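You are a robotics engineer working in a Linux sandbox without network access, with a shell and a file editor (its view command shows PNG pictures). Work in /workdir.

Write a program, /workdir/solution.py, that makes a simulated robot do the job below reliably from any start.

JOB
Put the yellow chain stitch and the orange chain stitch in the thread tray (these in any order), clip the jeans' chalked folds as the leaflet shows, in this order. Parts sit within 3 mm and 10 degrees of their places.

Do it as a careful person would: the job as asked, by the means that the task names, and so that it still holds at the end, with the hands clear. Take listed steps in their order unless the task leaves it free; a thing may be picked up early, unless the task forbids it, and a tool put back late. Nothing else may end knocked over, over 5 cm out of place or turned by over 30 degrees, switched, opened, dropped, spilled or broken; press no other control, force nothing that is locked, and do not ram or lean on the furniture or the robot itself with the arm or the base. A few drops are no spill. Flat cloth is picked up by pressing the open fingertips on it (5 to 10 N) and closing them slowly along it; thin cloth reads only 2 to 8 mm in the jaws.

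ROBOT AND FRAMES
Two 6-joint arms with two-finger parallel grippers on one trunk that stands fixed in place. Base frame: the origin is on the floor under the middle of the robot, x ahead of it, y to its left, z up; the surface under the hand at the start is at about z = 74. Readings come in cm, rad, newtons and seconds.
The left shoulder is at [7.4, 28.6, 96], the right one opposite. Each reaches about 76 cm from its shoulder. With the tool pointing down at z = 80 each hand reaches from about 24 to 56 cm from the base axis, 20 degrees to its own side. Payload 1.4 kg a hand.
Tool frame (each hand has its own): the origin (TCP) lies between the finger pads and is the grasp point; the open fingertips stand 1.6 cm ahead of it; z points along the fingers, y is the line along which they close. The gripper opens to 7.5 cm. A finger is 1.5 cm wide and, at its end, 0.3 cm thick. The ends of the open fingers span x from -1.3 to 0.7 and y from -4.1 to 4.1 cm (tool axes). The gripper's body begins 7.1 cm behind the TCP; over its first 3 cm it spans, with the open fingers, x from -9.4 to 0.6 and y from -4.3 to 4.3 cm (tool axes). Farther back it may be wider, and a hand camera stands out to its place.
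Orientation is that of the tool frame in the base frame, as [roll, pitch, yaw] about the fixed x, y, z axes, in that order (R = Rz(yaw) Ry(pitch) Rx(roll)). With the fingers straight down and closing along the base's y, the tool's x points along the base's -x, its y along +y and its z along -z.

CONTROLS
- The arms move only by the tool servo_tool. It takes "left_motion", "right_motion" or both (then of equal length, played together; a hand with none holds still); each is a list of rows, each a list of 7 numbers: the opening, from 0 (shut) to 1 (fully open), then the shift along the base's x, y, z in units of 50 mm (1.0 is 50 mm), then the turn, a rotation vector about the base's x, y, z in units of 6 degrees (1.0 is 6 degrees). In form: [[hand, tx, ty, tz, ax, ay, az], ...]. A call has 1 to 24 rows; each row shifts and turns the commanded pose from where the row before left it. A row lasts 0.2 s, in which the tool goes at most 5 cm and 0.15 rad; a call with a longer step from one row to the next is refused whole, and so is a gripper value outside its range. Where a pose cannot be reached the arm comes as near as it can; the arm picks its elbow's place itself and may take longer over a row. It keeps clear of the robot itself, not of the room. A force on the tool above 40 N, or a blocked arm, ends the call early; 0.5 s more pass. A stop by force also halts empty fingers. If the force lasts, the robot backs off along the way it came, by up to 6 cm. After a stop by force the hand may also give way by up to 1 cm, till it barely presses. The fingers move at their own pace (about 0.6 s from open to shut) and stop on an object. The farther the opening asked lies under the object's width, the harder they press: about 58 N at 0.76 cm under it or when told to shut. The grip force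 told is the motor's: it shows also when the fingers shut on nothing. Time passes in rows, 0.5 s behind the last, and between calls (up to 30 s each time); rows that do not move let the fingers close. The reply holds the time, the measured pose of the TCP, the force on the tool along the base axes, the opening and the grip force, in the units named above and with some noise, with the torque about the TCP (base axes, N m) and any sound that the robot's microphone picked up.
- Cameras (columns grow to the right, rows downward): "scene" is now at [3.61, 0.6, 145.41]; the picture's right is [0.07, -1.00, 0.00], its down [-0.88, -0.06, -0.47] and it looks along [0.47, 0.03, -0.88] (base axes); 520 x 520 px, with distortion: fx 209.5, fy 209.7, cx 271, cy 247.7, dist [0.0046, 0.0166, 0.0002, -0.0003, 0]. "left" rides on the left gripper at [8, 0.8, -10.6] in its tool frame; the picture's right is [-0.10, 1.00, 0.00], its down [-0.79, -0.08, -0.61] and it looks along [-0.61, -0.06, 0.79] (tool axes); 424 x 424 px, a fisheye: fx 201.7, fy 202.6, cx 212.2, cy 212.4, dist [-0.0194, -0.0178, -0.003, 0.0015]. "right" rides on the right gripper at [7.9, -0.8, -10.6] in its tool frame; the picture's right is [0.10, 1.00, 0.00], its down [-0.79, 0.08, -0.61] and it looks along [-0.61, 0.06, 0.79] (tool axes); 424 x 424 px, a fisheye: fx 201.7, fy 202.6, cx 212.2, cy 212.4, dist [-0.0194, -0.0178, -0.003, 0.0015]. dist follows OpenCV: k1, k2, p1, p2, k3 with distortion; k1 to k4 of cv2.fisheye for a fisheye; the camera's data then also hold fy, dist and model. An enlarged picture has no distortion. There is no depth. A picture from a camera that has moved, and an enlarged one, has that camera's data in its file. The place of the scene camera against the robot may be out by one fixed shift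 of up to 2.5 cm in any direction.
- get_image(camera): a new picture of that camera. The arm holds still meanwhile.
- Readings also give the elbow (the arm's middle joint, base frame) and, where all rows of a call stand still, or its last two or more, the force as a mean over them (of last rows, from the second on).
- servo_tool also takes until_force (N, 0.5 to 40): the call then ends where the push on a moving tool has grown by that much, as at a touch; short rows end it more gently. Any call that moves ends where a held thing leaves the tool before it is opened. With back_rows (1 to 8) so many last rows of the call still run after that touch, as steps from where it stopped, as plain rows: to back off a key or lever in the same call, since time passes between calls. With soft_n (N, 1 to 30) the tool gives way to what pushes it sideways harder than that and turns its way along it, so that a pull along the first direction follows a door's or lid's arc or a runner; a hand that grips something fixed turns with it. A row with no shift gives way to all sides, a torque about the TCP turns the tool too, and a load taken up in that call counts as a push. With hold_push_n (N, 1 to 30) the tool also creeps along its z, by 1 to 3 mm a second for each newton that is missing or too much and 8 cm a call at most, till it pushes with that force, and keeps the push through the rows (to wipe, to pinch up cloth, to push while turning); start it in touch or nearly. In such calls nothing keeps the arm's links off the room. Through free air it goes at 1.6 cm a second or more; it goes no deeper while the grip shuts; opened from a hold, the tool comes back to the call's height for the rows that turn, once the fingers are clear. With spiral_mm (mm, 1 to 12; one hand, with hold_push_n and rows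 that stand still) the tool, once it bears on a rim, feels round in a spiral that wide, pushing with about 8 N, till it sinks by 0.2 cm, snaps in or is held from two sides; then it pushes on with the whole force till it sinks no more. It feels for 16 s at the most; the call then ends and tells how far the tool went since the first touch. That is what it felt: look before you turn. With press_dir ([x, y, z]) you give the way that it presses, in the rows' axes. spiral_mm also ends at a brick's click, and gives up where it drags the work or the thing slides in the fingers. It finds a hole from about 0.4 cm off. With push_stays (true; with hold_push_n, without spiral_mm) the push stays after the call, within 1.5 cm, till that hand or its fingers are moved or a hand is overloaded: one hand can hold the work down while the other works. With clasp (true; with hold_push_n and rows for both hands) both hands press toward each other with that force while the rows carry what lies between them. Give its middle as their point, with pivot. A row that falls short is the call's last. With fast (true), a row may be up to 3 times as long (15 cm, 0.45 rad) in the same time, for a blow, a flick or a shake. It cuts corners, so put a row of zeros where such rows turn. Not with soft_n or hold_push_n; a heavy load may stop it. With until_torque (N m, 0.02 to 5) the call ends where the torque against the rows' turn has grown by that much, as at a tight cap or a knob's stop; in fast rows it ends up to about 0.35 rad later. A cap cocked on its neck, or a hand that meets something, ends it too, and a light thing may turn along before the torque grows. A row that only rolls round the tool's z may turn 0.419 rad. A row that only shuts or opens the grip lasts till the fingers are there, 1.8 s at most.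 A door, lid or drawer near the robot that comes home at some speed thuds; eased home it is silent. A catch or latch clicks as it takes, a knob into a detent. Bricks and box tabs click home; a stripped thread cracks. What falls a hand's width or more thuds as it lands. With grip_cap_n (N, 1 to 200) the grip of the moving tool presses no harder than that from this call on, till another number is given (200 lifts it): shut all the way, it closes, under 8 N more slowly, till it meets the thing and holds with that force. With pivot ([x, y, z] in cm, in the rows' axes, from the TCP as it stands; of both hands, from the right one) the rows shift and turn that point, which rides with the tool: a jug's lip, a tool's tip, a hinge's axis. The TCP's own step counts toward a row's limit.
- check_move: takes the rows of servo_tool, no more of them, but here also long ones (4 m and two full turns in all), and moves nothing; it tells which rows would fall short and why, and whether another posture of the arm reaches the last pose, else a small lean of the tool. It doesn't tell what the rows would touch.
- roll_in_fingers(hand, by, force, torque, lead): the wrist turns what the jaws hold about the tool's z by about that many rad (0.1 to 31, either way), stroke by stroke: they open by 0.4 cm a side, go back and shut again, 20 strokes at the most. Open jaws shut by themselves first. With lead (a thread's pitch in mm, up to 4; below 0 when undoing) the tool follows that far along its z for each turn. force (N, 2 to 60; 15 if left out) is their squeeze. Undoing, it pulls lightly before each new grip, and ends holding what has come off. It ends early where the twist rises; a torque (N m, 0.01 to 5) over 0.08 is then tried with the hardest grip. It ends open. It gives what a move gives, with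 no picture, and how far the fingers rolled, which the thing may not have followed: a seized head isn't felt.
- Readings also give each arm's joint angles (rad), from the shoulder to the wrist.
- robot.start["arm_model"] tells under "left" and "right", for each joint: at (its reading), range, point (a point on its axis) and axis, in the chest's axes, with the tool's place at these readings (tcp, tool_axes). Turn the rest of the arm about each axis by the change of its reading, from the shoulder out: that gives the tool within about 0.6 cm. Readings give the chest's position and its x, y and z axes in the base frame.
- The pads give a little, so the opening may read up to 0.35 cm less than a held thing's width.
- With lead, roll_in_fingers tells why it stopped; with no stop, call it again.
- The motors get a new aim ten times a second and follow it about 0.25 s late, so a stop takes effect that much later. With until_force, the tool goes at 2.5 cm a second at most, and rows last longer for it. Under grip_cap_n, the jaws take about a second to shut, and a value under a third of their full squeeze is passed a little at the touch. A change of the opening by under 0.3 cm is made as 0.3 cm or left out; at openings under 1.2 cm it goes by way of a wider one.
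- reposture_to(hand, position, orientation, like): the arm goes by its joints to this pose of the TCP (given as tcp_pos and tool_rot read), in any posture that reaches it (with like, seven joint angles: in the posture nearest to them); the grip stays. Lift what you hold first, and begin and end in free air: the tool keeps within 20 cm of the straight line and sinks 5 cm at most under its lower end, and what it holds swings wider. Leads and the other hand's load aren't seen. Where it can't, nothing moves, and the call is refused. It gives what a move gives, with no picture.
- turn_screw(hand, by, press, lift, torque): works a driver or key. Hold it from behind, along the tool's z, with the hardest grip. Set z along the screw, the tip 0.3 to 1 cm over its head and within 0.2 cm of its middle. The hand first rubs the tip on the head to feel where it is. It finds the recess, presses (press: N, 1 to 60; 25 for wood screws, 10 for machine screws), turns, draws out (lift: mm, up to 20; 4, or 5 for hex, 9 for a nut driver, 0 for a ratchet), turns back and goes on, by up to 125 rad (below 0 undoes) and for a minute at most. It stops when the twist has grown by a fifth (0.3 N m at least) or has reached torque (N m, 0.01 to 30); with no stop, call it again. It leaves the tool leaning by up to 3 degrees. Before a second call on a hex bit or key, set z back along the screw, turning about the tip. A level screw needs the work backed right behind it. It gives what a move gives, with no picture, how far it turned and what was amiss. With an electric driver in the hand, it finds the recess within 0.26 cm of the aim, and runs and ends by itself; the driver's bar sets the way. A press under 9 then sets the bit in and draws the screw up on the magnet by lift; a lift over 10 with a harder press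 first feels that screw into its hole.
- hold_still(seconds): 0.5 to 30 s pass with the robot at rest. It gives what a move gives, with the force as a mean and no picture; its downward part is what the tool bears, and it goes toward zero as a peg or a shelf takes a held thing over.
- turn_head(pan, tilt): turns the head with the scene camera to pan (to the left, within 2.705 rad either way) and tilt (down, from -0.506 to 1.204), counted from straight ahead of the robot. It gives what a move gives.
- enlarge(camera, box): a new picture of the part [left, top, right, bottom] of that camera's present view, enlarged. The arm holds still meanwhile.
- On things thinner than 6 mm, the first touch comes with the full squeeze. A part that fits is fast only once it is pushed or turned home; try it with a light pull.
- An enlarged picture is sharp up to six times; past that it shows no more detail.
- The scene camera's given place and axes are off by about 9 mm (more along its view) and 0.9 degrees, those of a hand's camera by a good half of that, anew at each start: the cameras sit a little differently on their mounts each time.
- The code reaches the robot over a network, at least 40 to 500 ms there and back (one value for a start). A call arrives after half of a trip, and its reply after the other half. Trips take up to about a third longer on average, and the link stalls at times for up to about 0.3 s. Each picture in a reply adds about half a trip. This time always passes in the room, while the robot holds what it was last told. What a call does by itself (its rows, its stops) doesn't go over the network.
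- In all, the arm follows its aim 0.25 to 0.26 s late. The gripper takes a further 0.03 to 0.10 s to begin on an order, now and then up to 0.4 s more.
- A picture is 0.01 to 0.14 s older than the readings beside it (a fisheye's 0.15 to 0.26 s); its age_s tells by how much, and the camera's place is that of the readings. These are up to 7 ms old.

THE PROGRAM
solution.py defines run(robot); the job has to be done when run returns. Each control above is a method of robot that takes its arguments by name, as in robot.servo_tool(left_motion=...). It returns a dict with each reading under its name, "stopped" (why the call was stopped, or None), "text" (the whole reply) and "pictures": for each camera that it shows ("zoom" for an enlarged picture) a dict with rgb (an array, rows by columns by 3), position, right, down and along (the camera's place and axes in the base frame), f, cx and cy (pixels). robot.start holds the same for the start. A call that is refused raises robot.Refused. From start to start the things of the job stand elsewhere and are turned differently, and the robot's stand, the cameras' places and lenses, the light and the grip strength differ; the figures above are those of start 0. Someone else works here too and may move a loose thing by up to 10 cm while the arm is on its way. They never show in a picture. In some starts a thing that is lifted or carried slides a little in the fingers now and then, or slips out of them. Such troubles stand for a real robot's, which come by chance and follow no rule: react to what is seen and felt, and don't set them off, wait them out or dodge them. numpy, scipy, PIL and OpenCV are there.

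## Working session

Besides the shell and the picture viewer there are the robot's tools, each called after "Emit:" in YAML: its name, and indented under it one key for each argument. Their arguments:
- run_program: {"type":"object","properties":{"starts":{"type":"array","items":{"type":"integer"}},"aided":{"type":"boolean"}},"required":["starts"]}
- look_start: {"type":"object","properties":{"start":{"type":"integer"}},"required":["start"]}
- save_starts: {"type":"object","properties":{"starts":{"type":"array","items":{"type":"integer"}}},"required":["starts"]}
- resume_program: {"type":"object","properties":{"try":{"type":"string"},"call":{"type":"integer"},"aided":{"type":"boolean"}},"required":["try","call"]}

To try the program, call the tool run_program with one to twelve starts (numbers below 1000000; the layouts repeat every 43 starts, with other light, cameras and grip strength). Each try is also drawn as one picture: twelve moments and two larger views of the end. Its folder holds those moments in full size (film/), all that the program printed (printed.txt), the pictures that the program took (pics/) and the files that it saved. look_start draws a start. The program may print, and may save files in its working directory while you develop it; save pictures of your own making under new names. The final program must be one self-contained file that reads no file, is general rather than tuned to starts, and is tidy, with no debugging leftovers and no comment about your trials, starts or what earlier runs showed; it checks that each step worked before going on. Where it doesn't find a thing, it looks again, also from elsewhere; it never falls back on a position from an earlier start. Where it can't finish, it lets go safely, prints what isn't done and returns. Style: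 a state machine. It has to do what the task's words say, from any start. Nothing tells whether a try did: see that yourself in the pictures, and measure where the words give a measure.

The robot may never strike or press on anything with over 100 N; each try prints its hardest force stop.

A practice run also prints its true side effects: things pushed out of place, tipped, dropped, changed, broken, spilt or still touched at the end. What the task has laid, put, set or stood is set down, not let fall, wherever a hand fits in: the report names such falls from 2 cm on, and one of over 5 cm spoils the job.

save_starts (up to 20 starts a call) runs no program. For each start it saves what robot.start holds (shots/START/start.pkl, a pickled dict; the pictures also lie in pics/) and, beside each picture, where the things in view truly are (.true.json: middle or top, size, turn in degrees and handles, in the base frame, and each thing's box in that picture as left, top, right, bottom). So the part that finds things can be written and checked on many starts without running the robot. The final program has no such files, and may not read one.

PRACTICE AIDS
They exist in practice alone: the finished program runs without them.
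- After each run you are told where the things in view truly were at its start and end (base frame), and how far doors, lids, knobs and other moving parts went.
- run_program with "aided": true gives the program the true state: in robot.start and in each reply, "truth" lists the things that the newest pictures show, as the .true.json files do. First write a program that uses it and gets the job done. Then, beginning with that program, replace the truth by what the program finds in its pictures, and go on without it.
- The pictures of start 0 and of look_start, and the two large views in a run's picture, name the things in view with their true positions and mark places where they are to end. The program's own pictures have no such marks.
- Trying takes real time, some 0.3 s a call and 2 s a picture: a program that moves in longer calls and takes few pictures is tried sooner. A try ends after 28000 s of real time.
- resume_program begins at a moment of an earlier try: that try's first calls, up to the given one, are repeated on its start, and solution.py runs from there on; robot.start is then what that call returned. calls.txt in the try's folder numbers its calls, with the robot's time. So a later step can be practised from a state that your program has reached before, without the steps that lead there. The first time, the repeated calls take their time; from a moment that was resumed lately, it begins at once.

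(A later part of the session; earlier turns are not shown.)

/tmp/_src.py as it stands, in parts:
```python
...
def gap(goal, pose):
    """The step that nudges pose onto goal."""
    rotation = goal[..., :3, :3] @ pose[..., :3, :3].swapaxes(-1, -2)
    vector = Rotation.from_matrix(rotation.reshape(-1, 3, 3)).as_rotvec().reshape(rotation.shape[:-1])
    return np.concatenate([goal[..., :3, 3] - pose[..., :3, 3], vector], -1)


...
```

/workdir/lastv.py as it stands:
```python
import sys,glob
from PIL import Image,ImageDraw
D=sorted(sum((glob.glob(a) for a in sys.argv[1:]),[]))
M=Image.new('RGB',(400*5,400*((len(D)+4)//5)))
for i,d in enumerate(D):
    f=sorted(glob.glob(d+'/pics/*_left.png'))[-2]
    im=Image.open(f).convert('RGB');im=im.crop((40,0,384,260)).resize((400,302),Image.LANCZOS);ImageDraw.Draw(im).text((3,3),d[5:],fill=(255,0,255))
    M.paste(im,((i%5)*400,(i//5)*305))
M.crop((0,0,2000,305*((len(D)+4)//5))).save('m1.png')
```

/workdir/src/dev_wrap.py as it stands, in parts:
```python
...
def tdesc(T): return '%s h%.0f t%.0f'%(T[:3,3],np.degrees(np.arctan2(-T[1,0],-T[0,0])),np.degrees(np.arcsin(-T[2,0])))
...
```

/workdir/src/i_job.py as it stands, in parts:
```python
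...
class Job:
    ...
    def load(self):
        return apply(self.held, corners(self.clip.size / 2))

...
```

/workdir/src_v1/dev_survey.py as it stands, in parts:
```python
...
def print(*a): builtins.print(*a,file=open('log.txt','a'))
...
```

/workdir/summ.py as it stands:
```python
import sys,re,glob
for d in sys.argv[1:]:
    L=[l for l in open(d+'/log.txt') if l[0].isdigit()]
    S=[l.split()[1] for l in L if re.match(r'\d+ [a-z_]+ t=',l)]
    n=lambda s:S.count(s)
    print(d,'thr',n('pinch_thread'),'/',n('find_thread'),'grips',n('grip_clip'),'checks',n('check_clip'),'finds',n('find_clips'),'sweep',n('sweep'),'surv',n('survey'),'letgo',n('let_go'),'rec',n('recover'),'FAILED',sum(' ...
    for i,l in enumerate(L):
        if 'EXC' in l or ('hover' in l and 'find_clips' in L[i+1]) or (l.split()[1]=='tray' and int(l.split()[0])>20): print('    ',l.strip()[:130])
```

Emit:
run_program:
  starts: [181,182,183,184,185,187,188,190,191,192]
  aided: true

```text
start 181: the program ran to its end; ended at 196 s after 115 calls; force stops 0; side effects: none; picture: runs/036_start181/film.png
truly, at the start (base frame, cm): tray top [50.5, 36.0, 75.3], turned 0.0 degrees; red fold clip middle [40.5, -19.0, 77.2], turned 0.0 degrees; red fold clip middle [45.5, -19.0, 77.2], turned 0.0 degrees; red fold clip middle [50.5, -19.0, 77.2], turned 0.0 degrees; red fold clip middle [55.5, -19.0, 77.2], turned 0.0 degrees; red fold clip middle [60.5, -19.0, 77.2], turned 0.0 degrees; green dart clip middle [57.2, -22.6, 76.7], turned -87.0 degrees; green dart clip middle [63.6, -32.3, 75.8], turned 90.0 degrees; green dart clip middle [37.8, -30.0, 76.7], turned 174.0 degrees; green dart clip middle [56.3, -40.3, 75.8], turned -18.0 degrees; jeans on the padded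 form middle [50.5, 4.5, 77.2], turned -90.0 degrees; unpicking board middle [50.5, 6.0, 75.0], turned -90.0 degrees
truly, at the end (base frame, cm): yellow chain stitch middle [48.8, 34.3, 75.4]; tray top [50.5, 36.0, 75.3], turned 0.0 degrees; orange chain stitch middle [49.2, 33.5, 75.4]; red fold clip middle [40.5, -19.0, 77.2], turned 0.0 degrees; red fold clip middle [45.5, -19.0, 77.2], turned 0.0 degrees; red fold clip middle [50.5, -19.0, 77.2], turned 0.0 degrees; red fold clip middle [55.5, -19.0, 77.2], turned 0.0 degrees; red fold clip middle [60.5, -19.0, 77.2], turned 0.0 degrees; green dart clip middle [57.2, -22.6, 76.7], turned -87.0 degrees; green dart clip middle [63.6, -32.3, 75.8], turned 90.0 degrees; green dart clip middle [37.8, -30.0, 76.7], turned 174.0 degrees; green dart clip middle [56.3, -40.3, 75.8], turned -18.0 degrees; thread tray middle [50.5, 36.0, 76.0], turned 0.0 degrees; small blue jeans middle [74.9, 58.4, 77.0], its own corners (two of the hem, then the upper outer ends) [[74.2, 59.5, 74.2], [66.6, 58.7, 74.6], [64.6, 53.0, 75.6], [74.3, 64.3, 80.1]], the middle of its top edge [75.2, 57.1, 77.6], 22% lying open; unpicking board middle [50.5, 6.0, 75.0], turned -90.0 degrees; jeans on the padded form middle [50.5, 4.5, 77.2], turned -90.0 degrees
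threads True [123, 201, 212]

start 182: the program ran to its end; ended at 197 s after 113 calls; force stops 0; side effects: none; picture: runs/036_start182/film.png
truly, at the start (base frame, cm): tray top [45.5, 21.0, 75.3], turned 0.0 degrees; red fold clip middle [35.5, -34.0, 77.2], turned 0.0 degrees; red fold clip middle [40.5, -34.0, 77.2], turned 0.0 degrees; red fold clip middle [45.5, -34.0, 77.2], turned 0.0 degrees; red fold clip middle [50.5, -34.0, 77.2], turned 0.0 degrees; red fold clip middle [55.5, -34.0, 77.2], turned 0.0 degrees; green dart clip middle [37.5, -48.5, 74.6], turned 121.0 degrees; green dart clip middle [45.1, -51.7, 75.8], turned -6.0 degrees; green dart clip middle [56.4, -42.9, 76.7], turned -134.0 degrees; green dart clip middle [29.8, -40.3, 76.7], turned 145.0 degrees; jeans on the padded form middle [45.5, -10.5, 77.2], turned -90.0 degrees; unpicking board middle [45.5, -9.0, 75.0], turned -90.0 degrees; thread tray middle [45.5, 21.0, 76.0], turned 0.0 degrees
truly, at the end (base frame, cm): yellow chain stitch middle [43.6, 23.1, 75.4]; tray top [45.5, 21.0, 75.3], turned 0.0 degrees; orange chain stitch middle [45.5, 22.6, 75.4]; red fold clip middle [35.5, -34.0, 77.2], turned 0.0 degrees; red fold clip middle [40.5, -34.0, 77.2], turned 0.0 degrees; red fold clip middle [45.5, -34.0, 77.2], turned 0.0 degrees; red fold clip middle [50.5, -34.0, 77.2], turned 0.0 degrees; red fold clip middle [55.5, -34.0, 77.2], turned 0.0 degrees; green dart clip middle [37.5, -48.5, 74.6], turned 121.0 degrees; green dart clip middle [45.1, -51.7, 75.8], turned -6.0 degrees; green dart clip middle [56.4, -42.9, 76.7], turned -134.0 degrees; green dart clip middle [29.8, -40.3, 76.7], turned 145.0 degrees; thread tray middle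 [45.5, 21.0, 76.0], turned 0.0 degrees; small blue jeans middle [69.9, 43.4, 77.0], its own corners (two of the hem, then the upper outer ends) [[69.2, 44.5, 74.2], [61.6, 43.7, 74.6], [59.6, 38.0, 75.6], [69.3, 49.3, 80.1]], the middle of its top edge [70.2, 42.1, 77.6], 22% lying open; unpicking board middle [45.5, -9.0, 75.0], turned -90.0 degrees; jeans on the padded form middle [45.5, -10.5, 77.2], turned -90.0 degrees
threads True [102, 288, 223]

start 183: the program ran to its end; ended at 200 s after 111 calls; force stops 0; side effects: none; picture: runs/036_start183/film.png
truly, at the start (base frame, cm): yellow chain stitch middle [44.1, 11.1, 77.5]; tray top [45.5, 36.0, 75.3], turned 0.0 degrees; red fold clip middle [35.5, -19.0, 77.2], turned 0.0 degrees; red fold clip middle [40.5, -19.0, 77.2], turned 0.0 degrees; red fold clip middle [45.5, -19.0, 77.2], turned 0.0 degrees; red fold clip middle [50.5, -19.0, 77.2], turned 0.0 degrees; red fold clip middle [55.5, -19.0, 77.2], turned 0.0 degrees; green dart clip middle [33.0, -22.2, 76.7], turned 159.0 degrees; green dart clip middle [55.2, -22.6, 76.7], turned 54.0 degrees; green dart clip middle [32.6, -29.6, 76.7], turned -145.0 degrees; green dart clip middle [30.1, -25.0, 76.7], turned 69.0 degrees; jeans on the padded form middle [45.5, 4.5, 77.2], turned -90.0 degrees; unpicking board middle [45.5, 6.0, 75.0], turned -90.0 degrees; thread tray middle [45.5, 36.0, 76.0], turned 0.0 degrees
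truly, at the end (base frame, cm): yellow chain stitch middle [43.2, 37.9, 75.4]; tray top [45.5, 36.0, 75.3], turned 0.0 degrees; orange chain stitch middle [42.4, 37.6, 75.4]; red fold clip middle [35.5, -19.0, 77.2], turned 0.0 degrees; red fold clip middle [40.5, -19.0, 77.2], turned 0.0 degrees; red fold clip middle [45.5, -19.0, 77.2], turned 0.0 degrees; red fold clip middle [50.5, -19.0, 77.2], turned 0.0 degrees; red fold clip middle [55.5, -19.0, 77.2], turned 0.0 degrees; green dart clip middle [33.0, -22.2, 76.7], turned 159.0 degrees; green dart clip middle [55.2, -22.6, 76.7], turned 54.0 degrees; green dart clip middle [32.6, -29.6, 76.7], turned -145.0 degrees; green dart clip middle [30.1, -25.0, 76.7], turned 69.0 degrees; thread tray middle [45.5, 36.0, 76.0], turned 0.0 degrees; small blue jeans middle [69.9, 58.4, 77.0], its own corners (two of the hem, then the upper outer ends) [[69.2, 59.6, 74.2], [61.5, 58.7, 74.6], [59.6, 53.0, 75.6], [69.3, 64.3, 80.1]], the middle of its top edge [70.2, 57.2, 77.6], 22% lying open; unpicking board middle [45.5, 6.0, 75.0], turned -90.0 degrees; jeans on the padded form middle [45.5, 4.5, 77.2], turned -90.0 degrees
threads True [101, 315, 250]

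start 184: the program ran to its end; ended at 313 s after 143 calls; force stops 0; side effects: none; picture: runs/036_start184/film.png
truly, at the start (base frame, cm): tray top [50.5, 41.0, 75.3], turned 0.0 degrees; red fold clip middle [40.5, -14.0, 77.2], turned 0.0 degrees; red fold clip middle [45.5, -14.0, 77.2], turned 0.0 degrees; red fold clip middle [50.5, -14.0, 77.2], turned 0.0 degrees; red fold clip middle [55.5, -14.0, 77.2], turned 0.0 degrees; red fold clip middle [60.5, -14.0, 77.2], turned 0.0 degrees; green dart clip middle [47.0, -17.0, 76.7], turned 53.0 degrees; green dart clip middle [43.6, -31.9, 75.8], turned 52.0 degrees; green dart clip middle [36.8, -23.5, 76.7], turned -33.0 degrees; green dart clip middle [40.8, -18.0, 76.7], turned 29.0 degrees; jeans on the padded form middle [50.5, 9.5, 77.2], turned -90.0 degrees; unpicking board middle [50.5, 11.0, 75.0], turned -90.0 degrees; thread tray middle [50.5, 41.0, 76.0], turned 0.0 degrees
truly, at the end (base frame, cm): yellow chain stitch middle [55.5, 39.1, 75.4]; tray top [50.6, 40.9, 75.3], turned 0.0 degrees; orange chain stitch middle [49.7, 42.6, 75.4]; red fold clip middle [40.5, -14.0, 77.2], turned 0.0 degrees; red fold clip middle [45.5, -14.0, 77.2], turned 0.0 degrees; red fold clip middle [50.5, -14.0, 77.2], turned 0.0 degrees; red fold clip middle [55.5, -14.0, 77.2], turned 0.0 degrees; red fold clip middle [60.5, -14.0, 77.2], turned 0.0 degrees; green dart clip middle [47.0, -17.0, 76.7], turned 53.0 degrees; green dart clip middle [43.6, -31.9, 75.8], turned 52.0 degrees; green dart clip middle [36.8, -23.5, 76.7], turned -33.0 degrees; green dart clip middle [40.8, -18.0, 76.7], turned 29.0 degrees; thread tray middle [50.6, 40.9, 76.0], turned 0.0 degrees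; small blue jeans middle [74.9, 63.4, 77.0], its own corners (two of the hem, then the upper outer ends) [[74.2, 64.6, 74.2], [66.5, 63.7, 74.6], [64.6, 58.0, 75.6], [74.3, 69.3, 80.1]], the middle of its top edge [75.2, 62.2, 77.6], 22% lying open; unpicking board middle [50.5, 11.0, 75.0], turned -90.0 degrees; jeans on the padded form middle [50.5, 9.5, 77.2], turned -90.0 degrees
threads True [167, 253, 242]

start 185: the program ran to its end; ended at 199 s after 116 calls; force stops 0; side effects: none; picture: runs/036_start185/film.png
truly, at the start (base frame, cm): tray top [50.5, 31.0, 75.3], turned 0.0 degrees; red fold clip middle [40.5, -24.0, 77.2], turned 0.0 degrees; red fold clip middle [45.5, -24.0, 77.2], turned 0.0 degrees; red fold clip middle [50.5, -24.0, 77.2], turned 0.0 degrees; red fold clip middle [55.5, -24.0, 77.2], turned 0.0 degrees; red fold clip middle [60.5, -24.0, 77.2], turned 0.0 degrees; green dart clip middle [37.0, -29.9, 76.7], turned -32.0 degrees; green dart clip middle [40.2, -35.7, 76.7], turned -90.0 degrees; green dart clip middle [43.4, -41.7, 75.8], turned -135.0 degrees; green dart clip middle [47.5, -40.5, 75.8], turned 111.0 degrees; jeans on the padded form middle [50.5, -0.5, 77.2], turned -90.0 degrees; unpicking board middle [50.5, 1.0, 75.0], turned -90.0 degrees; thread tray middle [50.5, 31.0, 76.0], turned 0.0 degrees
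truly, at the end (base frame, cm): yellow chain stitch middle [49.5, 34.0, 75.4]; tray top [50.5, 31.0, 75.3], turned 0.0 degrees; orange chain stitch middle [45.4, 30.3, 75.4]; red fold clip middle [40.5, -24.0, 77.2], turned 0.0 degrees; red fold clip middle [45.5, -24.0, 77.2], turned 0.0 degrees; red fold clip middle [50.5, -24.0, 77.2], turned 0.0 degrees; red fold clip middle [55.5, -24.0, 77.2], turned 0.0 degrees; red fold clip middle [60.5, -24.0, 77.2], turned 0.0 degrees; green dart clip middle [37.0, -29.9, 76.7], turned -32.0 degrees; green dart clip middle [40.2, -35.7, 76.7], turned -90.0 degrees; green dart clip middle [43.4, -41.7, 75.8], turned -135.0 degrees; green dart clip middle [47.5, -40.5, 75.8], turned 111.0 degrees; thread tray middle [50.5, 31.0, 76.0], turned 0.0 degrees; small blue jeans middle [74.9, 53.4, 77.0], its own corners (two of the hem, then the upper outer ends) [[74.2, 54.5, 74.2], [66.6, 53.7, 74.6], [64.6, 48.0, 75.6], [74.3, 59.3, 80.1]], the middle of its top edge [75.2, 52.1, 77.6], 22% lying open; unpicking board middle [50.5, 1.0, 75.0], turned -90.0 degrees; jeans on the padded form middle [50.5, -0.5, 77.2], turned -90.0 degrees
threads True [125, 258, 268]

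start 187: the program ran to its end; ended at 515 s after 267 calls; force stops 0; side effects: none; picture: runs/036_start187/film.png
truly, at the start (base frame, cm): tray top [45.5, 26.0, 75.3], turned 0.0 degrees; red fold clip middle [35.5, -29.0, 77.2], turned 0.0 degrees; red fold clip middle [40.5, -29.0, 77.2], turned 0.0 degrees; red fold clip middle [45.5, -29.0, 77.2], turned 0.0 degrees; red fold clip middle [50.5, -29.0, 77.2], turned 0.0 degrees; red fold clip middle [55.5, -29.0, 77.2], turned 0.0 degrees; green dart clip middle [56.2, -39.9, 76.7], turned 51.0 degrees; green dart clip middle [34.9, -46.0, 75.8], turned 179.0 degrees; green dart clip middle [53.3, -40.9, 76.7], turned -79.0 degrees; green dart clip middle [40.3, -46.1, 75.8], turned 38.0 degrees; jeans on the padded form middle [45.5, -5.5, 77.2], turned -90.0 degrees; unpicking board middle [45.5, -4.0, 75.0], turned -90.0 degrees; thread tray middle [45.5, 26.0, 76.0], turned 0.0 degrees
truly, at the end (base frame, cm): yellow chain stitch middle [50.3, 26.0, 75.4]; tray top [46.1, 26.6, 75.3], turned -1.0 degrees; orange chain stitch middle [49.9, 26.0, 75.4]; red fold clip middle [35.5, -29.0, 77.2], turned 0.0 degrees; red fold clip middle [40.5, -29.0, 77.2], turned 0.0 degrees; red fold clip middle [45.5, -29.0, 77.2], turned 0.0 degrees; red fold clip middle [50.5, -29.0, 77.2], turned 0.0 degrees; red fold clip middle [55.5, -29.0, 77.2], turned 0.0 degrees; green dart clip middle [56.2, -39.9, 76.7], turned 52.0 degrees; green dart clip middle [34.9, -46.0, 75.8], turned 179.0 degrees; green dart clip middle [53.3, -40.9, 76.7], turned -79.0 degrees; green dart clip middle [40.3, -46.1, 75.8], turned 38.0 degrees; thread tray middle [46.1, 26.6, 76.0], turned -1.0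 degrees; small blue jeans middle [69.9, 48.4, 77.0], its own corners (two of the hem, then the upper outer ends) [[69.2, 49.5, 74.2], [61.6, 48.7, 74.6], [59.6, 43.0, 75.6], [69.3, 54.3, 80.1]], the middle of its top edge [70.2, 47.1, 77.6], 22% lying open; unpicking board middle [45.5, -4.0, 75.0], turned -90.0 degrees; jeans on the padded form middle [45.5, -5.5, 77.2], turned -90.0 degrees
threads True [106, 230, 126]

start 188: the program ran to its end; ended at 416 s after 191 calls; force stops 0; side effects: none; picture: runs/036_start188/film.png
truly, at the start (base frame, cm): tray top [45.5, 41.0, 75.3], turned 0.0 degrees; red fold clip middle [35.5, -14.0, 77.2], turned 0.0 degrees; red fold clip middle [40.5, -14.0, 77.2], turned 0.0 degrees; red fold clip middle [45.5, -14.0, 77.2], turned 0.0 degrees; red fold clip middle [50.5, -14.0, 77.2], turned 0.0 degrees; red fold clip middle [55.5, -14.0, 77.2], turned 0.0 degrees; green dart clip middle [36.6, -28.0, 74.6], turned 115.0 degrees; green dart clip middle [37.3, -20.0, 76.7], turned -70.0 degrees; green dart clip middle [56.0, -24.6, 76.7], turned 142.0 degrees; green dart clip middle [32.4, -18.0, 76.7], turned 10.0 degrees; jeans on the padded form middle [45.5, 9.5, 77.2], turned -90.0 degrees; unpicking board middle [45.5, 11.0, 75.0], turned -90.0 degrees; thread tray middle [45.5, 41.0, 76.0], turned 0.0 degrees
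truly, at the end (base frame, cm): yellow chain stitch middle [43.1, 42.3, 75.4]; tray top [46.4, 41.1, 75.3], turned 0.0 degrees; orange chain stitch middle [40.7, 41.3, 75.6]; red fold clip middle [35.5, -14.0, 77.2], turned 0.0 degrees; red fold clip middle [40.5, -14.0, 77.2], turned 0.0 degrees; red fold clip middle [45.5, -14.0, 77.2], turned 0.0 degrees; red fold clip middle [50.5, -14.0, 77.2], turned 0.0 degrees; red fold clip middle [55.5, -14.0, 77.2], turned 0.0 degrees; green dart clip middle [36.6, -28.0, 74.6], turned 115.0 degrees; green dart clip middle [37.3, -20.0, 76.7], turned -70.0 degrees; green dart clip middle [56.0, -24.6, 76.7], turned 142.0 degrees; green dart clip middle [32.4, -18.0, 76.7], turned 10.0 degrees; thread tray middle [46.4, 41.1, 76.0], turned 0.0 degrees; small blue jeans middle [69.9, 63.4, 77.0], its own corners (two of the hem, then the upper outer ends) [[69.2, 64.5, 74.2], [61.6, 63.7, 74.6], [59.6, 58.0, 75.6], [69.3, 69.3, 80.1]], the middle of its top edge [70.2, 62.1, 77.6], 22% lying open; unpicking board middle [45.5, 11.0, 75.0], turned -90.0 degrees; jeans on the padded form middle [45.5, 9.5, 77.2], turned -90.0 degrees
threads True [134, 321, 292]

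start 190: the program ran to its end; ended at 280 s after 160 calls; force stops 0; side effects: none; picture: runs/036_start190/film.png
truly, at the start (base frame, cm): tray top [55.5, 31.0, 75.3], turned 0.0 degrees; red fold clip middle [45.5, -24.0, 77.2], turned 0.0 degrees; red fold clip middle [50.5, -24.0, 77.2], turned 0.0 degrees; red fold clip middle [55.5, -24.0, 77.2], turned 0.0 degrees; red fold clip middle [60.5, -24.0, 77.2], turned 0.0 degrees; red fold clip middle [65.5, -24.0, 77.2], turned 0.0 degrees; green dart clip middle [45.9, -27.0, 76.7], turned 125.0 degrees; green dart clip middle [54.5, -39.6, 75.8], turned -133.0 degrees; green dart clip middle [59.6, -37.9, 74.6], turned -5.0 degrees; green dart clip middle [47.9, -35.8, 76.7], turned 39.0 degrees; jeans on the padded form middle [55.5, -0.5, 77.2], turned -90.0 degrees; unpicking board middle [55.5, 1.0, 75.0], turned -90.0 degrees; thread tray middle [55.5, 31.0, 76.0], turned 0.0 degrees
truly, at the end (base frame, cm): yellow chain stitch middle [59.3, 34.9, 75.4]; tray top [55.5, 31.0, 75.3], turned 0.0 degrees; orange chain stitch middle [50.1, 31.9, 75.4]; red fold clip middle [45.5, -24.0, 77.2], turned 0.0 degrees; red fold clip middle [50.5, -24.0, 77.2], turned 0.0 degrees; red fold clip middle [55.5, -24.0, 77.2], turned 0.0 degrees; red fold clip middle [60.5, -24.0, 77.2], turned 0.0 degrees; red fold clip middle [65.5, -24.0, 77.2], turned 0.0 degrees; green dart clip middle [45.9, -27.0, 76.7], turned 125.0 degrees; green dart clip middle [54.5, -39.6, 75.8], turned -133.0 degrees; green dart clip middle [59.6, -37.9, 74.6], turned -5.0 degrees; green dart clip middle [47.9, -35.8, 76.7], turned 39.0 degrees; thread tray middle [55.5, 31.0, 76.0], turned 0.0 degrees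; unpicking board middle [55.5, 1.0, 75.0], turned -90.0 degrees; jeans on the padded form middle [55.5, -0.5, 77.2], turned -90.0 degrees; small blue jeans middle [79.9, 53.4, 77.0], its own corners (two of the hem, then the upper outer ends) [[79.2, 54.5, 74.2], [71.6, 53.7, 74.6], [69.6, 48.0, 75.6], [79.3, 59.3, 80.1]], the middle of its top edge [80.2, 52.1, 77.6], 22% lying open
threads True [173, 285, 222]

start 191: the program ran to its end; ended at 270 s after 140 calls; force stops 0; side effects: none; picture: runs/036_start191/film.png
truly, at the start (base frame, cm): yellow chain stitch middle [34.1, 6.1, 77.5]; tray top [35.5, 31.0, 75.3], turned 0.0 degrees; orange chain stitch middle [36.9, 6.1, 77.5]; red fold clip middle [25.5, -24.0, 77.2], turned 0.0 degrees; red fold clip middle [30.5, -24.0, 77.2], turned 0.0 degrees; red fold clip middle [35.5, -24.0, 77.2], turned 0.0 degrees; red fold clip middle [40.5, -24.0, 77.2], turned 0.0 degrees; red fold clip middle [45.5, -24.0, 77.2], turned 0.0 degrees; green dart clip middle [30.6, -42.8, 75.8], turned 137.0 degrees; green dart clip middle [21.6, -32.0, 76.7], turned -27.0 degrees; green dart clip middle [34.4, -27.9, 76.7], turned 138.0 degrees; green dart clip middle [40.5, -39.6, 75.8], turned -86.0 degrees; jeans on the padded form middle [35.5, -0.5, 77.2], turned -90.0 degrees; unpicking board middle [35.5, 1.0, 75.0], turned -90.0 degrees; thread tray middle [35.5, 31.0, 76.0], turned 0.0 degrees; taking-in leaflet middle [70.2, -1.5, 87.3], turned -90.0 degrees
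truly, at the end (base frame, cm): yellow chain stitch middle [34.8, 30.7, 75.4]; tray top [35.9, 30.5, 75.3], turned 0.0 degrees; orange chain stitch middle [35.3, 33.2, 75.4]; red fold clip middle [25.5, -24.0, 77.2], turned 0.0 degrees; red fold clip middle [30.5, -24.0, 77.2], turned 0.0 degrees; red fold clip middle [35.5, -24.0, 77.2], turned 0.0 degrees; red fold clip middle [40.5, -24.0, 77.2], turned 0.0 degrees; red fold clip middle [45.5, -24.0, 77.2], turned 0.0 degrees; green dart clip middle [30.6, -42.8, 75.8], turned 137.0 degrees; green dart clip middle [21.6, -32.0, 76.7], turned -27.0 degrees; green dart clip middle [34.4, -27.9, 76.7], turned 138.0 degrees; green dart clip middle [40.5, -39.6, 75.8], turned -86.0 degrees; thread tray middle [35.9, 30.5, 76.0], turned 0.0 degrees; small blue jeans middle [59.9, 53.4, 77.0], its own corners (two of the hem, then the upper outer ends) [[59.2, 54.5, 74.2], [51.6, 53.7, 74.6], [49.6, 48.0, 75.6], [59.3, 59.3, 80.1]], the middle of its top edge [60.2, 52.1, 77.6], 22% lying open; unpicking board middle [35.5, 1.0, 75.0], turned -90.0 degrees; jeans on the padded form middle [35.5, -0.5, 77.2], turned -90.0 degrees
threads True [129, 287, 242]

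start 192: the program ran to its end; ended at 342 s after 172 calls; force stops 0; side effects: none; picture: runs/036_start192/film.png
truly, at the start (base frame, cm): tray top [50.5, 36.0, 75.3], turned 0.0 degrees; red fold clip middle [40.5, -19.0, 77.2], turned 0.0 degrees; red fold clip middle [45.5, -19.0, 77.2], turned 0.0 degrees; red fold clip middle [50.5, -19.0, 77.2], turned 0.0 degrees; red fold clip middle [55.5, -19.0, 77.2], turned 0.0 degrees; red fold clip middle [60.5, -19.0, 77.2], turned 0.0 degrees; green dart clip middle [56.0, -33.4, 74.6], turned 121.0 degrees; green dart clip middle [57.9, -37.7, 75.8], turned -43.0 degrees; green dart clip middle [62.4, -21.9, 76.7], turned -83.0 degrees; green dart clip middle [43.8, -29.9, 76.7], turned -91.0 degrees; jeans on the padded form middle [50.5, 4.5, 77.2], turned -90.0 degrees; unpicking board middle [50.5, 6.0, 75.0], turned -90.0 degrees
truly, at the end (base frame, cm): yellow chain stitch middle [47.8, 37.0, 75.4]; tray top [50.5, 36.0, 75.3], turned 0.0 degrees; orange chain stitch middle [49.0, 35.9, 75.5]; red fold clip middle [40.5, -19.0, 77.2], turned 0.0 degrees; red fold clip middle [45.5, -19.0, 77.2], turned 0.0 degrees; red fold clip middle [50.5, -19.0, 77.2], turned 0.0 degrees; red fold clip middle [55.5, -19.0, 77.2], turned 0.0 degrees; red fold clip middle [60.5, -19.0, 77.2], turned 0.0 degrees; green dart clip middle [56.0, -33.4, 74.6], turned 121.0 degrees; green dart clip middle [57.9, -37.7, 75.8], turned -43.0 degrees; green dart clip middle [62.4, -21.9, 76.7], turned -83.0 degrees; green dart clip middle [43.8, -29.9, 76.7], turned -91.0 degrees; thread tray middle [50.5, 36.0, 76.0], turned 0.0 degrees; small blue jeans middle [74.9, 58.4, 77.0], its own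 corners (two of the hem, then the upper outer ends) [[74.2, 59.5, 74.2], [66.6, 58.7, 74.6], [64.6, 53.0, 75.6], [74.3, 64.3, 80.1]], the middle of its top edge [75.2, 57.1, 77.6], 22% lying open; unpicking board middle [50.5, 6.0, 75.0], turned -90.0 degrees; jeans on the padded form middle [50.5, 4.5, 77.2], turned -90.0 degrees
threads True [116, 293, 299]
```

```bash
cd /workdir && python summ.py runs/036_start* | cut -c1-130; for s in 187 188 191; do echo == $s; grep -E "offs|strands|grasp|EXC|tray|grip" runs/036_start$s/log.txt | cut -c1-200 | tail -n +9; done; python lastv.py 'runs/036*'
```

```text
runs/036_start181 thr 2 / 5 grips 0 checks 0 finds 0 sweep 0 surv 1 letgo 0 rec 0 FAILED 0 trays 2 115 END t=195 cpu 14
runs/036_start182 thr 2 / 5 grips 0 checks 0 finds 0 sweep 0 surv 1 letgo 0 rec 0 FAILED 0 trays 2 113 END t=196 cpu 12
runs/036_start183 thr 2 / 5 grips 0 checks 0 finds 0 sweep 0 surv 1 letgo 0 rec 0 FAILED 0 trays 2 111 END t=200 cpu 13
runs/036_start184 thr 3 / 7 grips 0 checks 0 finds 0 sweep 0 surv 1 letgo 0 rec 0 FAILED 0 trays 2 143 END t=311 cpu 15
runs/036_start185 thr 2 / 5 grips 0 checks 0 finds 0 sweep 0 surv 1 letgo 0 rec 0 FAILED 0 trays 2 116 END t=199 cpu 13
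runs/036_start187 thr 6 / 15 grips 0 checks 0 finds 0 sweep 0 surv 1 letgo 0 rec 0 FAILED 2 trays 3 267 END t=514 cpu 28
     123   tray [ 0.7  30.61 -0.28]
runs/036_start188 thr 5 / 11 grips 0 checks 0 finds 0 sweep 0 surv 1 letgo 0 rec 0 FAILED 3 trays 3 191 END t=414 cpu 24
     167   tray [ 1.16 30.15 -0.25]
runs/036_start190 thr 3 / 9 grips 0 checks 0 finds 0 sweep 0 surv 1 letgo 3 rec 3 FAILED 0 trays 0 160 END t=279 cpu 16
     76   EXC Blocked('the hand stayed behind')
     79   EXC Blocked('the hand stayed behind')
     82   EXC Blocked('the hand stayed behind')
runs/036_start191 thr 3 / 7 grips 0 checks 0 finds 0 sweep 0 surv 1 letgo 0 rec 0 FAILED 1 trays 3 140 END t=269 cpu 17
     116   tray [ 0.24 29.42  0.8 ]
runs/036_start192 thr 4 / 9 grips 0 checks 0 finds 0 sweep 0 surv 1 letgo 0 rec 0 FAILED 1 trays 2 172 END t=341 cpu 20
== 187
88   grasp left [ 3.   16.24 77.22] h-86 t30 w 0.0 room 2.2 cost -3.1 cpu 0.2
90   grip 0 -> 0.0 [ 3.17 16.2  77.34] h-86 t30
99   grip 3.2 -> 3.19 [-8.24 29.38 77.58] h-0 t6
105   strands n35 out0 [-9.5 27.8 75.4]..[-6.  30.2 75.4]
110   strands n182 out4 [-8.9 27.8 75.4]..[ 4.4 36.2 77.1] n85 out85 [-1.9 37.6 74.1]..[11.5 39.7 74.6]
114   grasp left [-6.42 33.03 76.95] h-53 t-0 w 0.0 room 2.2 cost -0.1 cpu 0.2
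118   grip 0 -> 0.0 [-6.49 33.02 76.95] h-53 t0
123   tray [ 0.7  30.61 -0.28]
130   grip 3.2 -> 3.19 [-7.65 30.18 77.16] h-0 t5
136   strands n38 out38 [-0.4 15.3 75. ]..[-0.  19.  77.9] n76 out76 [ 1.8 11.9 75. ]..[ 3.  18.6 77.8]
141   grasp left [ 1.83 16.35 76.93] h84 t-0 w 0.0 room 2.2 cost -4.2 cpu 0.3
147   strands n151 out151 [-1.2 11.6 75. ]..[ 1.7 20.2 78.4]
152   grasp left [-0.78 17.   76.55] h85 t-0 w 0.0 room 2.2 cost 0.3 cpu 0.2
158   strands n82 out82 [-1.9 11.3 75. ]..[-1.  19.6 78.4] n94 out94 [-1.  12.3 75. ]..[ 1.7 19.7 78.4]
163   grasp left [-1.68 16.6  76.55] h84 t-0 w 0.0 room 2.2 cost 0.4 cpu 0.3
169   strands n87 out87 [-2.4 11.3 75. ]..[-1.  19.2 78.4] n83 out83 [-0.7 12.1 75. ]..[ 1.7 19.  78.4]
174   grasp left [-1.6  16.52 76.73] h91 t-0 w 0.0 room 2.2 cost -2.6 cpu 0.2
177   grip 0 -> 0.0 [-1.47 16.39 76.65] h91 t-1
186   grip 3.2 -> 3.19 [ 9.12 30.89 77.57] h-1 t8
192   strands n24 out24 [-0.2 15.3 75. ]..[ 0.5 16.9 77.8] n80 out80 [ 1.4 11.5 75. ]..[ 2.4 18.5 77.8]
196   grasp left [ 1.42 16.8  76.88] h-73 t30 w 0.0 room 2.2 cost -3.9 cpu 0.2
201   strands n24 out24 [-0.5 15.3 75. ]..[-0.1 17.5 77.8] n94 out94 [ 0.9 11.8 75. ]..[ 2.2 18.7 78.4]
206   grasp left [ 1.47 16.04 77.54] h84 t-0 w 0.0 room 2.2 cost -3.9 cpu 0.2
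208   grip 0 -> 0.0 [ 1.4  16.15 77.47] h84 t0
218   grip 3.2 -> 3.19 [ 9.37 29.95 77.46] h-0 t8
224   strands
229   strands n41 out0 [-9.3 32.  75.4]..[-4.8 36.2 77.1] n103 out103 [-4.2 37.5 74.1]..[11.5 39.7 75.9] n157 out0 [-2.2 28.8 75.4]..[10.7 31.4 75.4]
234   grasp left [ 4.5  39.65 75.65] h5 t-0 w 0.0 room 2.2 cost 2.4 cpu 0.2
242   grip 0 -> 0.0 [ 4.65 39.67 75.74] h5 t0
250   grip 3.2 -> 3.19 [ 9.2  31.04 77.73] h-1 t8
256   strands n106 out0 [-1.  26.3 75.4]..[10.4 29.9 75.4]
261   strands n230 out0 [-5.4 27.2 75.4]..[12.6 34.4 76. ]
267   strands n126 out0 [-4.7 26.3 75.4]..[10.  31.4 75.4]
== 188
77   grasp left [ 3.04 16.25 77.25] h-93 t30 w 0.0 room 2.2 cost -3.1 cpu 0.2
80   grip 0 -> 0.0 [ 3.   16.29 76.97] h-93 t30
90   grip 3.2 -> 3.19 [-8.4  29.57 77.74] h-1 t6
96   strands n57 out0 [-10.7  27.8  75.4]..[-5.1 30.8 75.4] n25 out0 [-9.9 28.9 75.4]..[-6.1 30.5 75.4]
101   strands n200 out4 [-10.7  27.8  75.4]..[ 0.4 36.1 77.1] n27 out27 [-6.9 37.6 74.1]..[-2.5 38.  75. ] n30 out30 [ 1.3 37.6 74.1]..[ 5.9 38.5 74.6]
106   grasp left [-8.51 32.02 76.95] h3 t-0 w 0.0 room 2.2 cost -0.0 cpu 0.2
109   grip 0 -> 0.0 [-8.4  32.04 76.99] h3 t0
118   grip 3.2 -> 3.19 [-8.4  30.85 77.47] h-1 t5
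124   strands n50 out0 [-10.2  28.3  75.4]..[-6.  30.6 75.4]
129   strands n197 out4 [-10.2  28.3  75.4]..[ 1.2 36.2 77.1] n30 out30 [-7.  37.6 74.1]..[-2.3 38.  75. ] n29 out29 [ 1.3 37.6 74.1]..[ 5.9 38.5 74.6]
133   grasp left [-7.69 32.65 76.95] h7 t-0 w 0.0 room 2.2 cost -0.1 cpu 0.2
136   grip 0 -> 0.0 [-7.59 32.83 76.95] h7 t0
144   grip 3.2 -> 3.19 [-8.55 29.44 77.27] h-1 t5
150   strands n54 out0 [-9.7 28.8 75.4]..[-5.3 30.6 75.4] n26 out0 [ 4.3 27.8 75.4]..[ 7.7 29.5 75.4]
155   strands n218 out4 [-11.5  27.8  75.4]..[ 7.7 36.2 77.1] n29 out29 [-6.7 37.6 74.1]..[-2.3 37.9 75. ] n31 out31 [ 1.3 37.6 74.1]..[ 5.9 38.5 74.6]
159   grasp left [-6.36 32.66 76.95] h-71 t-0 w 0.0 room 2.2 cost 0.2 cpu 0.2
162   grip 0 -> 0.0 [-6.42 32.76 76.97] h-71 t-0
167   tray [ 1.16 30.15 -0.25]
174   grip 3.2 -> 3.19 [-7.36 29.71 77.5 ] h-0 t5
180   strands n115 out0 [-9.6 27.  75.4]..[ 2.4 30.6 75.4] n19 out0 [ 6.  27.8 75.4]..[ 8.4 29.2 75.4]
185   strands n321 out0 [-10.5  27.1  75.4]..[ 8.4 35.7 77.1]
191   strands n292 out0 [-10.7  27.1  75.4]..[ 8.4 35.1 76.4]
== 191
78   grasp left [ 3.03 16.24 77.24] h-87 t30 w 0.0 room 2.2 cost -3.1 cpu 0.3
80   grip 0 -> 0.0 [ 3.08 16.31 77.14] h-87 t30
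90   grip 3.2 -> 3.19 [-8.51 29.51 77.33] h0 t-5
96   strands n51 out0 [-9.4 27.6 75.4]..[-3.6 30.2 75.4]
101   strands n91 out0 [-9.3 27.6 75.4]..[-2.  35.2 77.1] n61 out6 [-9.  30.3 75.4]..[-2.5 36.2 77.1] n63 out63 [ 0.3 37.6 74.1]..[ 9.1 40.6 74.6] n41 out0 [ 1.1 34.7 76.3]..[ 8.7 35.3 77.1]
107   grasp left [-5.84 31.31 76.95] h38 t-0 w 0.0 room 2.2 cost 1.3 cpu 0.2
111   grip 0 -> 0.0 [-5.8  31.42 76.98] h38 t-0
116   tray [ 0.24 29.42  0.8 ]
123   grip 3.2 -> 3.19 [-8.21 28.89 77.5 ] h1 t-5
129   strands n98 out0 [-11.4  26.9  75.4]..[-3.3 30.2 75.6] n31 out0 [ 3.  28.4 75.4]..[ 8.  29.5 75.4]
134   strands n240 out0 [-11.4  27.   75.4]..[10.4 34.7 77.1] n47 out0 [ 1.8 34.3 76.3]..[ 9.5 34.8 77.1]
140   strands n230 out0 [-11.4  26.8  75.4]..[10.2 34.  75.9] n12 out0 [ 2.5 34.  75.9]..[ 5.2 34.2 76.3]
```

View /workdir/m1.png

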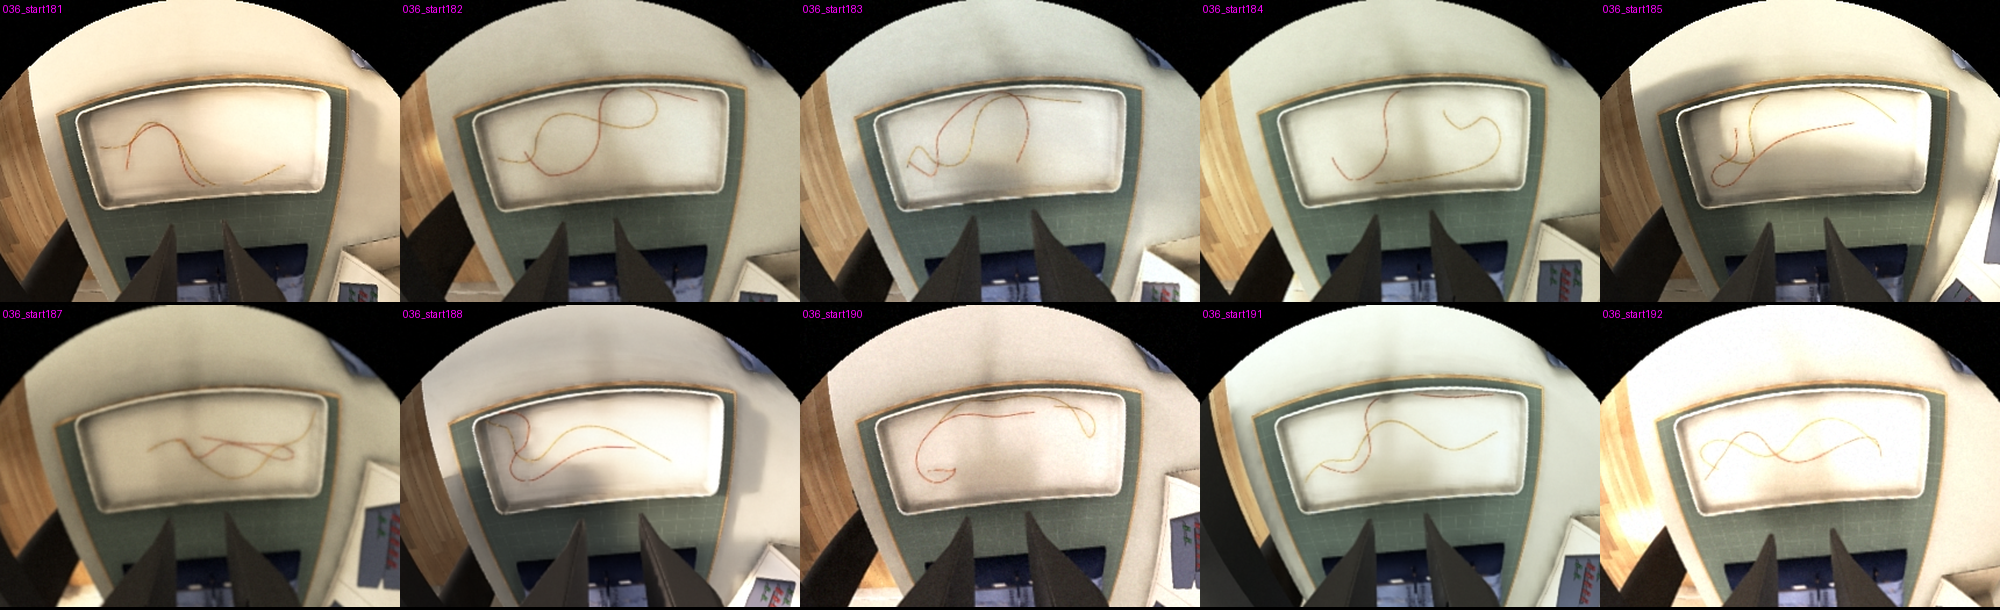

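```bash
cd /workdir && grep -v shift runs/036_start190/log.txt | cut -c1-200 | sed -n '1,3p;18,75p'
```

```text
0 offs {1: array([7, 0, 0]), 2: array([-4. ,  5.5,  0. ]), 3: array([0. , 5.5, 0. ])}
0 survey t=0
8   overview [2, 3, 4]
58   grasp left [-3.05 16.28 77.2 ] h-90 t30 w 0.0 room 2.2 cost -4.3 cpu 0.3
58 pinch_thread t=83
62   grip 0 -> 0.0 [-3.11 16.26 77.06] h-91 t31
62 pull_thread t=88
64 lift_thread t=96
69   look left pics [30] OK pred [-0.52 -0.09 -0.2  -0.05  1.12 -0.39] tries 2
69 lay_thread t=108
73   grip 3.2 -> 3.2 [-7.99 30.39 79.43] h0 t9
74 find_thread t=125
76   EXC Blocked('the hand stayed behind')
76 recover t=131
76 let_go t=131
79   EXC Blocked('the hand stayed behind')
79 recover t=135
79 let_go t=135
80 find_thread t=137
82   EXC Blocked('the hand stayed behind')
82 recover t=140
82 let_go t=140
83 find_thread t=142
88   look left pics [31, 32, 33] OK pred [ 0.02 -0.12 -0.   -0.07  0.   -0.05] tries 1
88   strands n90 out0 [-8.9 27.5 75.4]..[ 5.  32.3 75.4] n46 out46 [ 1.3 12.2 75.2]..[ 3.4 16.4 77.9]
88 reach_thread t=145
92   look left pics [34, 35] OK pred [-0.16  0.08  0.12 -0.05 -0.04 -0.06] tries 1
92   grasp left [ 3.23 16.29 77.15] h-91 t30 w 0.0 room 2.2 cost -1.3 cpu 0.3
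92 pinch_thread t=149
99   grip 0 -> 0.0 [ 3.33 16.28 77.38] h-91 t30
99 pull_thread t=158
101 lift_thread t=166
106   look left pics [36] OK pred [ 0.14 -0.07  0.09 -0.27 -0.45  0.  ] tries 1
106 lay_thread t=181
109   grip 3.2 -> 3.2 [-8.43 29.45 77.89] h0 t6
110 find_thread t=195
115   look left pics [37, 38, 39] OK pred [ 0.05  0.12  0.01  0.08 -0.03  0.16] tries 1
115   strands n191 out0 [-9.9 26.7 75.4]..[ 5.7 33.5 75.4]
115 find_thread t=202
121   look left pics [40, 41, 42] OK pred [ 0.04 -0.24 -0.11 -0.38 -0.05 -0.18] tries 1
121   strands n305 out6 [-9.9 26.6 75.4]..[13.9 34.5 77.1]
121 reach_thread t=207
127   look left pics [43, 44] OK pred [ 0.04 -0.28  0.16 -0.35 -0.11 -0.19] tries 1
127   grasp left [ 6.64 32.87 77.08] h16 t22 w 0.0 room 2.2 cost 5.9 cpu 0.2
127 pinch_thread t=217
131   grip 0 -> 0.0 [ 6.78 32.9  76.99] h16 t23
131 lift_thread t=222
137   look left pics [45] OK pred [ 0.11 -0.1   0.01 -0.2  -0.11 -0.11] tries 1
137 lay_thread t=239
140   grip 3.2 -> 3.2 [ 8.75 30.73 77.75] h0 t26
141 find_thread t=254
147   look left pics [46, 47, 48] OK pred [ 0.    0.14 -0.01  0.12 -0.04  0.17] tries 1
147   strands n110 out0 [-9.9 26.7 75.4]..[-4.6 33.9 75.4] n31 out0 [-2.5 33.1 75.4]..[ 2.5 33.6 75.4] n32 out0 [ 8.  30.5 75.4]..[10.  32.7 75.4]
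147 find_thread t=261
153   look left pics [49, 50, 51] OK pred [ 0.03 -0.22 -0.07 -0.37 -0.05 -0.21] tries 1
153   strands n285 out0 [-9.9 26.7 75.4]..[10.  35.3 77.1]
153 find_thread t=267
160   look left pics [52, 53, 54] OK pred [-0.1  -0.17 -0.04 -0.13 -0.1  -0.19] tries 1
160   strands n157 out0 [-9.9 26.7 75.4]..[ 3.2 34.5 75.9] n65 out0 [ 5.3 30.5 75.4]..[10.  34.5 75.9]
160 END t=279 cpu 16
```

```bash
cd /workdir && python - <<'E'
import pickle,numpy as np,solution as S
np.set_printoptions(precision=2,suppress=True,linewidth=220)
M=pickle.load(open('runs/036_start190/moves.pkl','rb'))
for m in M:
    if 62<=m['call']<=86 and m['side']=='left':
        print(m['call'],m['state'],m['n'],'cmd',S.tdesc(m['command']),'read',S.tdesc(m['read']),'lead',S.gap(m['command'],m['read'])*S.DEG,'q',np.array(m['q']),'F',m['F'])
E
sed -n 62,86p runs/036_start190/calls.txt | cut -c1-200; grep '!!' runs/036_start190/log.txt | cut -c1-300
```

```text
62 pinch_thread 2 cmd [52.28 17.22 77.11] h-90 t33 read [52.48 17.25 77.64] h-91 t33 lead [-0.2  -0.03 -0.53  0.38  0.82  0.19] q [ 0.16  0.89  0.    1.39  0.7   1.01 -1.36] F [0.8, -0.1, 0.5]
64 pull_thread 34 cmd [55.74 40.33 80.78] h-89 t7 read [56.03 40.3  81.23] h-89 t7 lead [-0.29  0.03 -0.45  0.67  0.77  0.58] q [-0.16  1.    0.    1.    1.09  1.44 -1.71] F [2.0, -0.2, 0.5]
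66 lift_thread 26 cmd [ 64.54  31.51 100.95] h3 t41 read [64.21 31.72 99.21] h2 t38 lead [ 0.33 -0.21  1.74 -0.79 -3.45  0.31] q [-0.04  0.99  0.    0.4   1.1   1.52 -0.01] F [-17.9, -1.2, -9.4]
67 lift_thread 0 cmd [64.21 31.71 99.21] h2 t38 read [64.21 31.71 99.21] h2 t38 lead [0. 0. 0. 0. 0. 0.] q [-0.04  0.99  0.    0.4   1.1   1.52 -0.01] F [-18.3, -1.0, -9.4]
68 lift_thread 0 cmd [64.21 31.7  99.21] h2 t38 read [64.21 31.7  99.21] h2 t38 lead [0. 0. 0. 0. 0. 0.] q [-0.04  0.99  0.    0.4   1.1   1.52 -0.01] F [-16.9, -0.6, -7.8]
72 lay_thread 56 cmd [47.18 31.57 77.42] h2 t8 read [47.77 31.49 79.71] h2 t12 lead [-0.59  0.08 -2.29 -0.41  3.9  -0.23] q [-0.05  0.7   0.    1.62  0.62  1.53 -0.01] F [-7.4, -0.2, 0.7]
73 lay_thread 2 cmd [47.18 31.57 77.42] h2 t8 read [47.74 31.46 79.64] h2 t12 lead [-0.56  0.11 -2.22 -0.41  3.9  -0.23] q [-0.05  0.69  0.    1.62  0.61  1.54 -0.01] F [0.0, -0.6, 0.2]
74 lay_thread 7 cmd [47.28 31.58 83.41] h2 t8 read [47.82 31.46 85.21] h2 t12 lead [-0.54  0.12 -1.8  -0.39  3.43 -0.28] q [-0.05  0.62  0.    1.51  0.81  1.54 -0.01] F [1.1, 0.3, -1.1]
76 find_thread 0 cmd [56.12 18.76 91.42] h-89 t17 read [56.12 18.76 91.42] h-89 t17 lead [0. 0. 0. 0. 0. 0.] q [ 0.21  1.    0.    0.59  1.4   1.31 -1.31] F [-4.0, 0.3, -1.6]
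79 let_go 0 cmd [58.23 18.09 95.61] h-92 t19 read [58.23 18.09 95.61] h-92 t19 lead [0. 0. 0. 0. 0. 0.] q [ 0.22  0.97  0.    0.49  1.39  1.3  -1.31] F [-0.2, -0.3, -2.7]
80 let_go 6 cmd [56.35 18.51 98.91] h-92 t19 read [55.51 18.68 98.53] h-92 t19 lead [ 0.84 -0.17  0.38 -0.28 -1.44  0.01] q [ 0.22  0.85  0.    0.59  1.43  1.3  -1.31] F [-3.4, -0.1, -3.2]
82 find_thread 0 cmd [51.05 19.08 88.41] h-66 t12 read [51.05 19.08 88.41] h-66 t12 lead [0. 0. 0. 0. 0. 0.] q [ 0.23  0.92  0.    0.85  1.34  1.33 -0.94] F [2.7, -0.3, 0.7]
83 let_go 6 cmd [53.37 18.54 92.85] h-67 t15 read [53.92 18.42 93.14] h-68 t16 lead [-0.55  0.12 -0.29  0.36  2.38 -0.12] q [ 0.23  0.95  0.    0.61  1.42  1.34 -0.94] F [-3.5, -0.1, -1.0]
84 find_thread 7 cmd [54.94 21.23 88.57] h-89 t23 read [54.65 21.14 88.23] h-89 t22 lead [ 0.29  0.09  0.34 -0.38 -0.53 -0.09] q [ 0.14  0.89  0.    0.93  1.23  1.19 -1.39] F [2.6, -0.6, 0.2]
85 find_thread 0 cmd [54.65 21.14 88.22] h-89 t22 read [54.65 21.14 88.22] h-89 t22 lead [0. 0. 0. 0. 0. 0.] q [ 0.14  0.89  0.    0.93  1.23  1.19 -1.39] F [2.9, -0.6, 0.2]
62 88.0 s servo_tool
63 93.4 s servo_tool
64 96.0 s servo_tool
65 101.4 s servo_tool
66 102.4 s servo_tool
67 107.0 s hold_still
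68 108.1 s hold_still
69 108.2 s get_image
70 114.3 s servo_tool
71 119.7 s servo_tool
72 121.9 s servo_tool
73 123.0 s servo_tool
74 125.0 s servo_tool
75 130.1 s servo_tool
76 131.2 s hold_still
77 133.0 s servo_tool
78 134.1 s hold_still
79 135.2 s hold_still
80 136.9 s servo_tool
81 139.2 s servo_tool
82 140.3 s hold_still
83 142.1 s servo_tool
84 144.2 s servo_tool
85 145.3 s hold_still
86 145.4 s get_image
```

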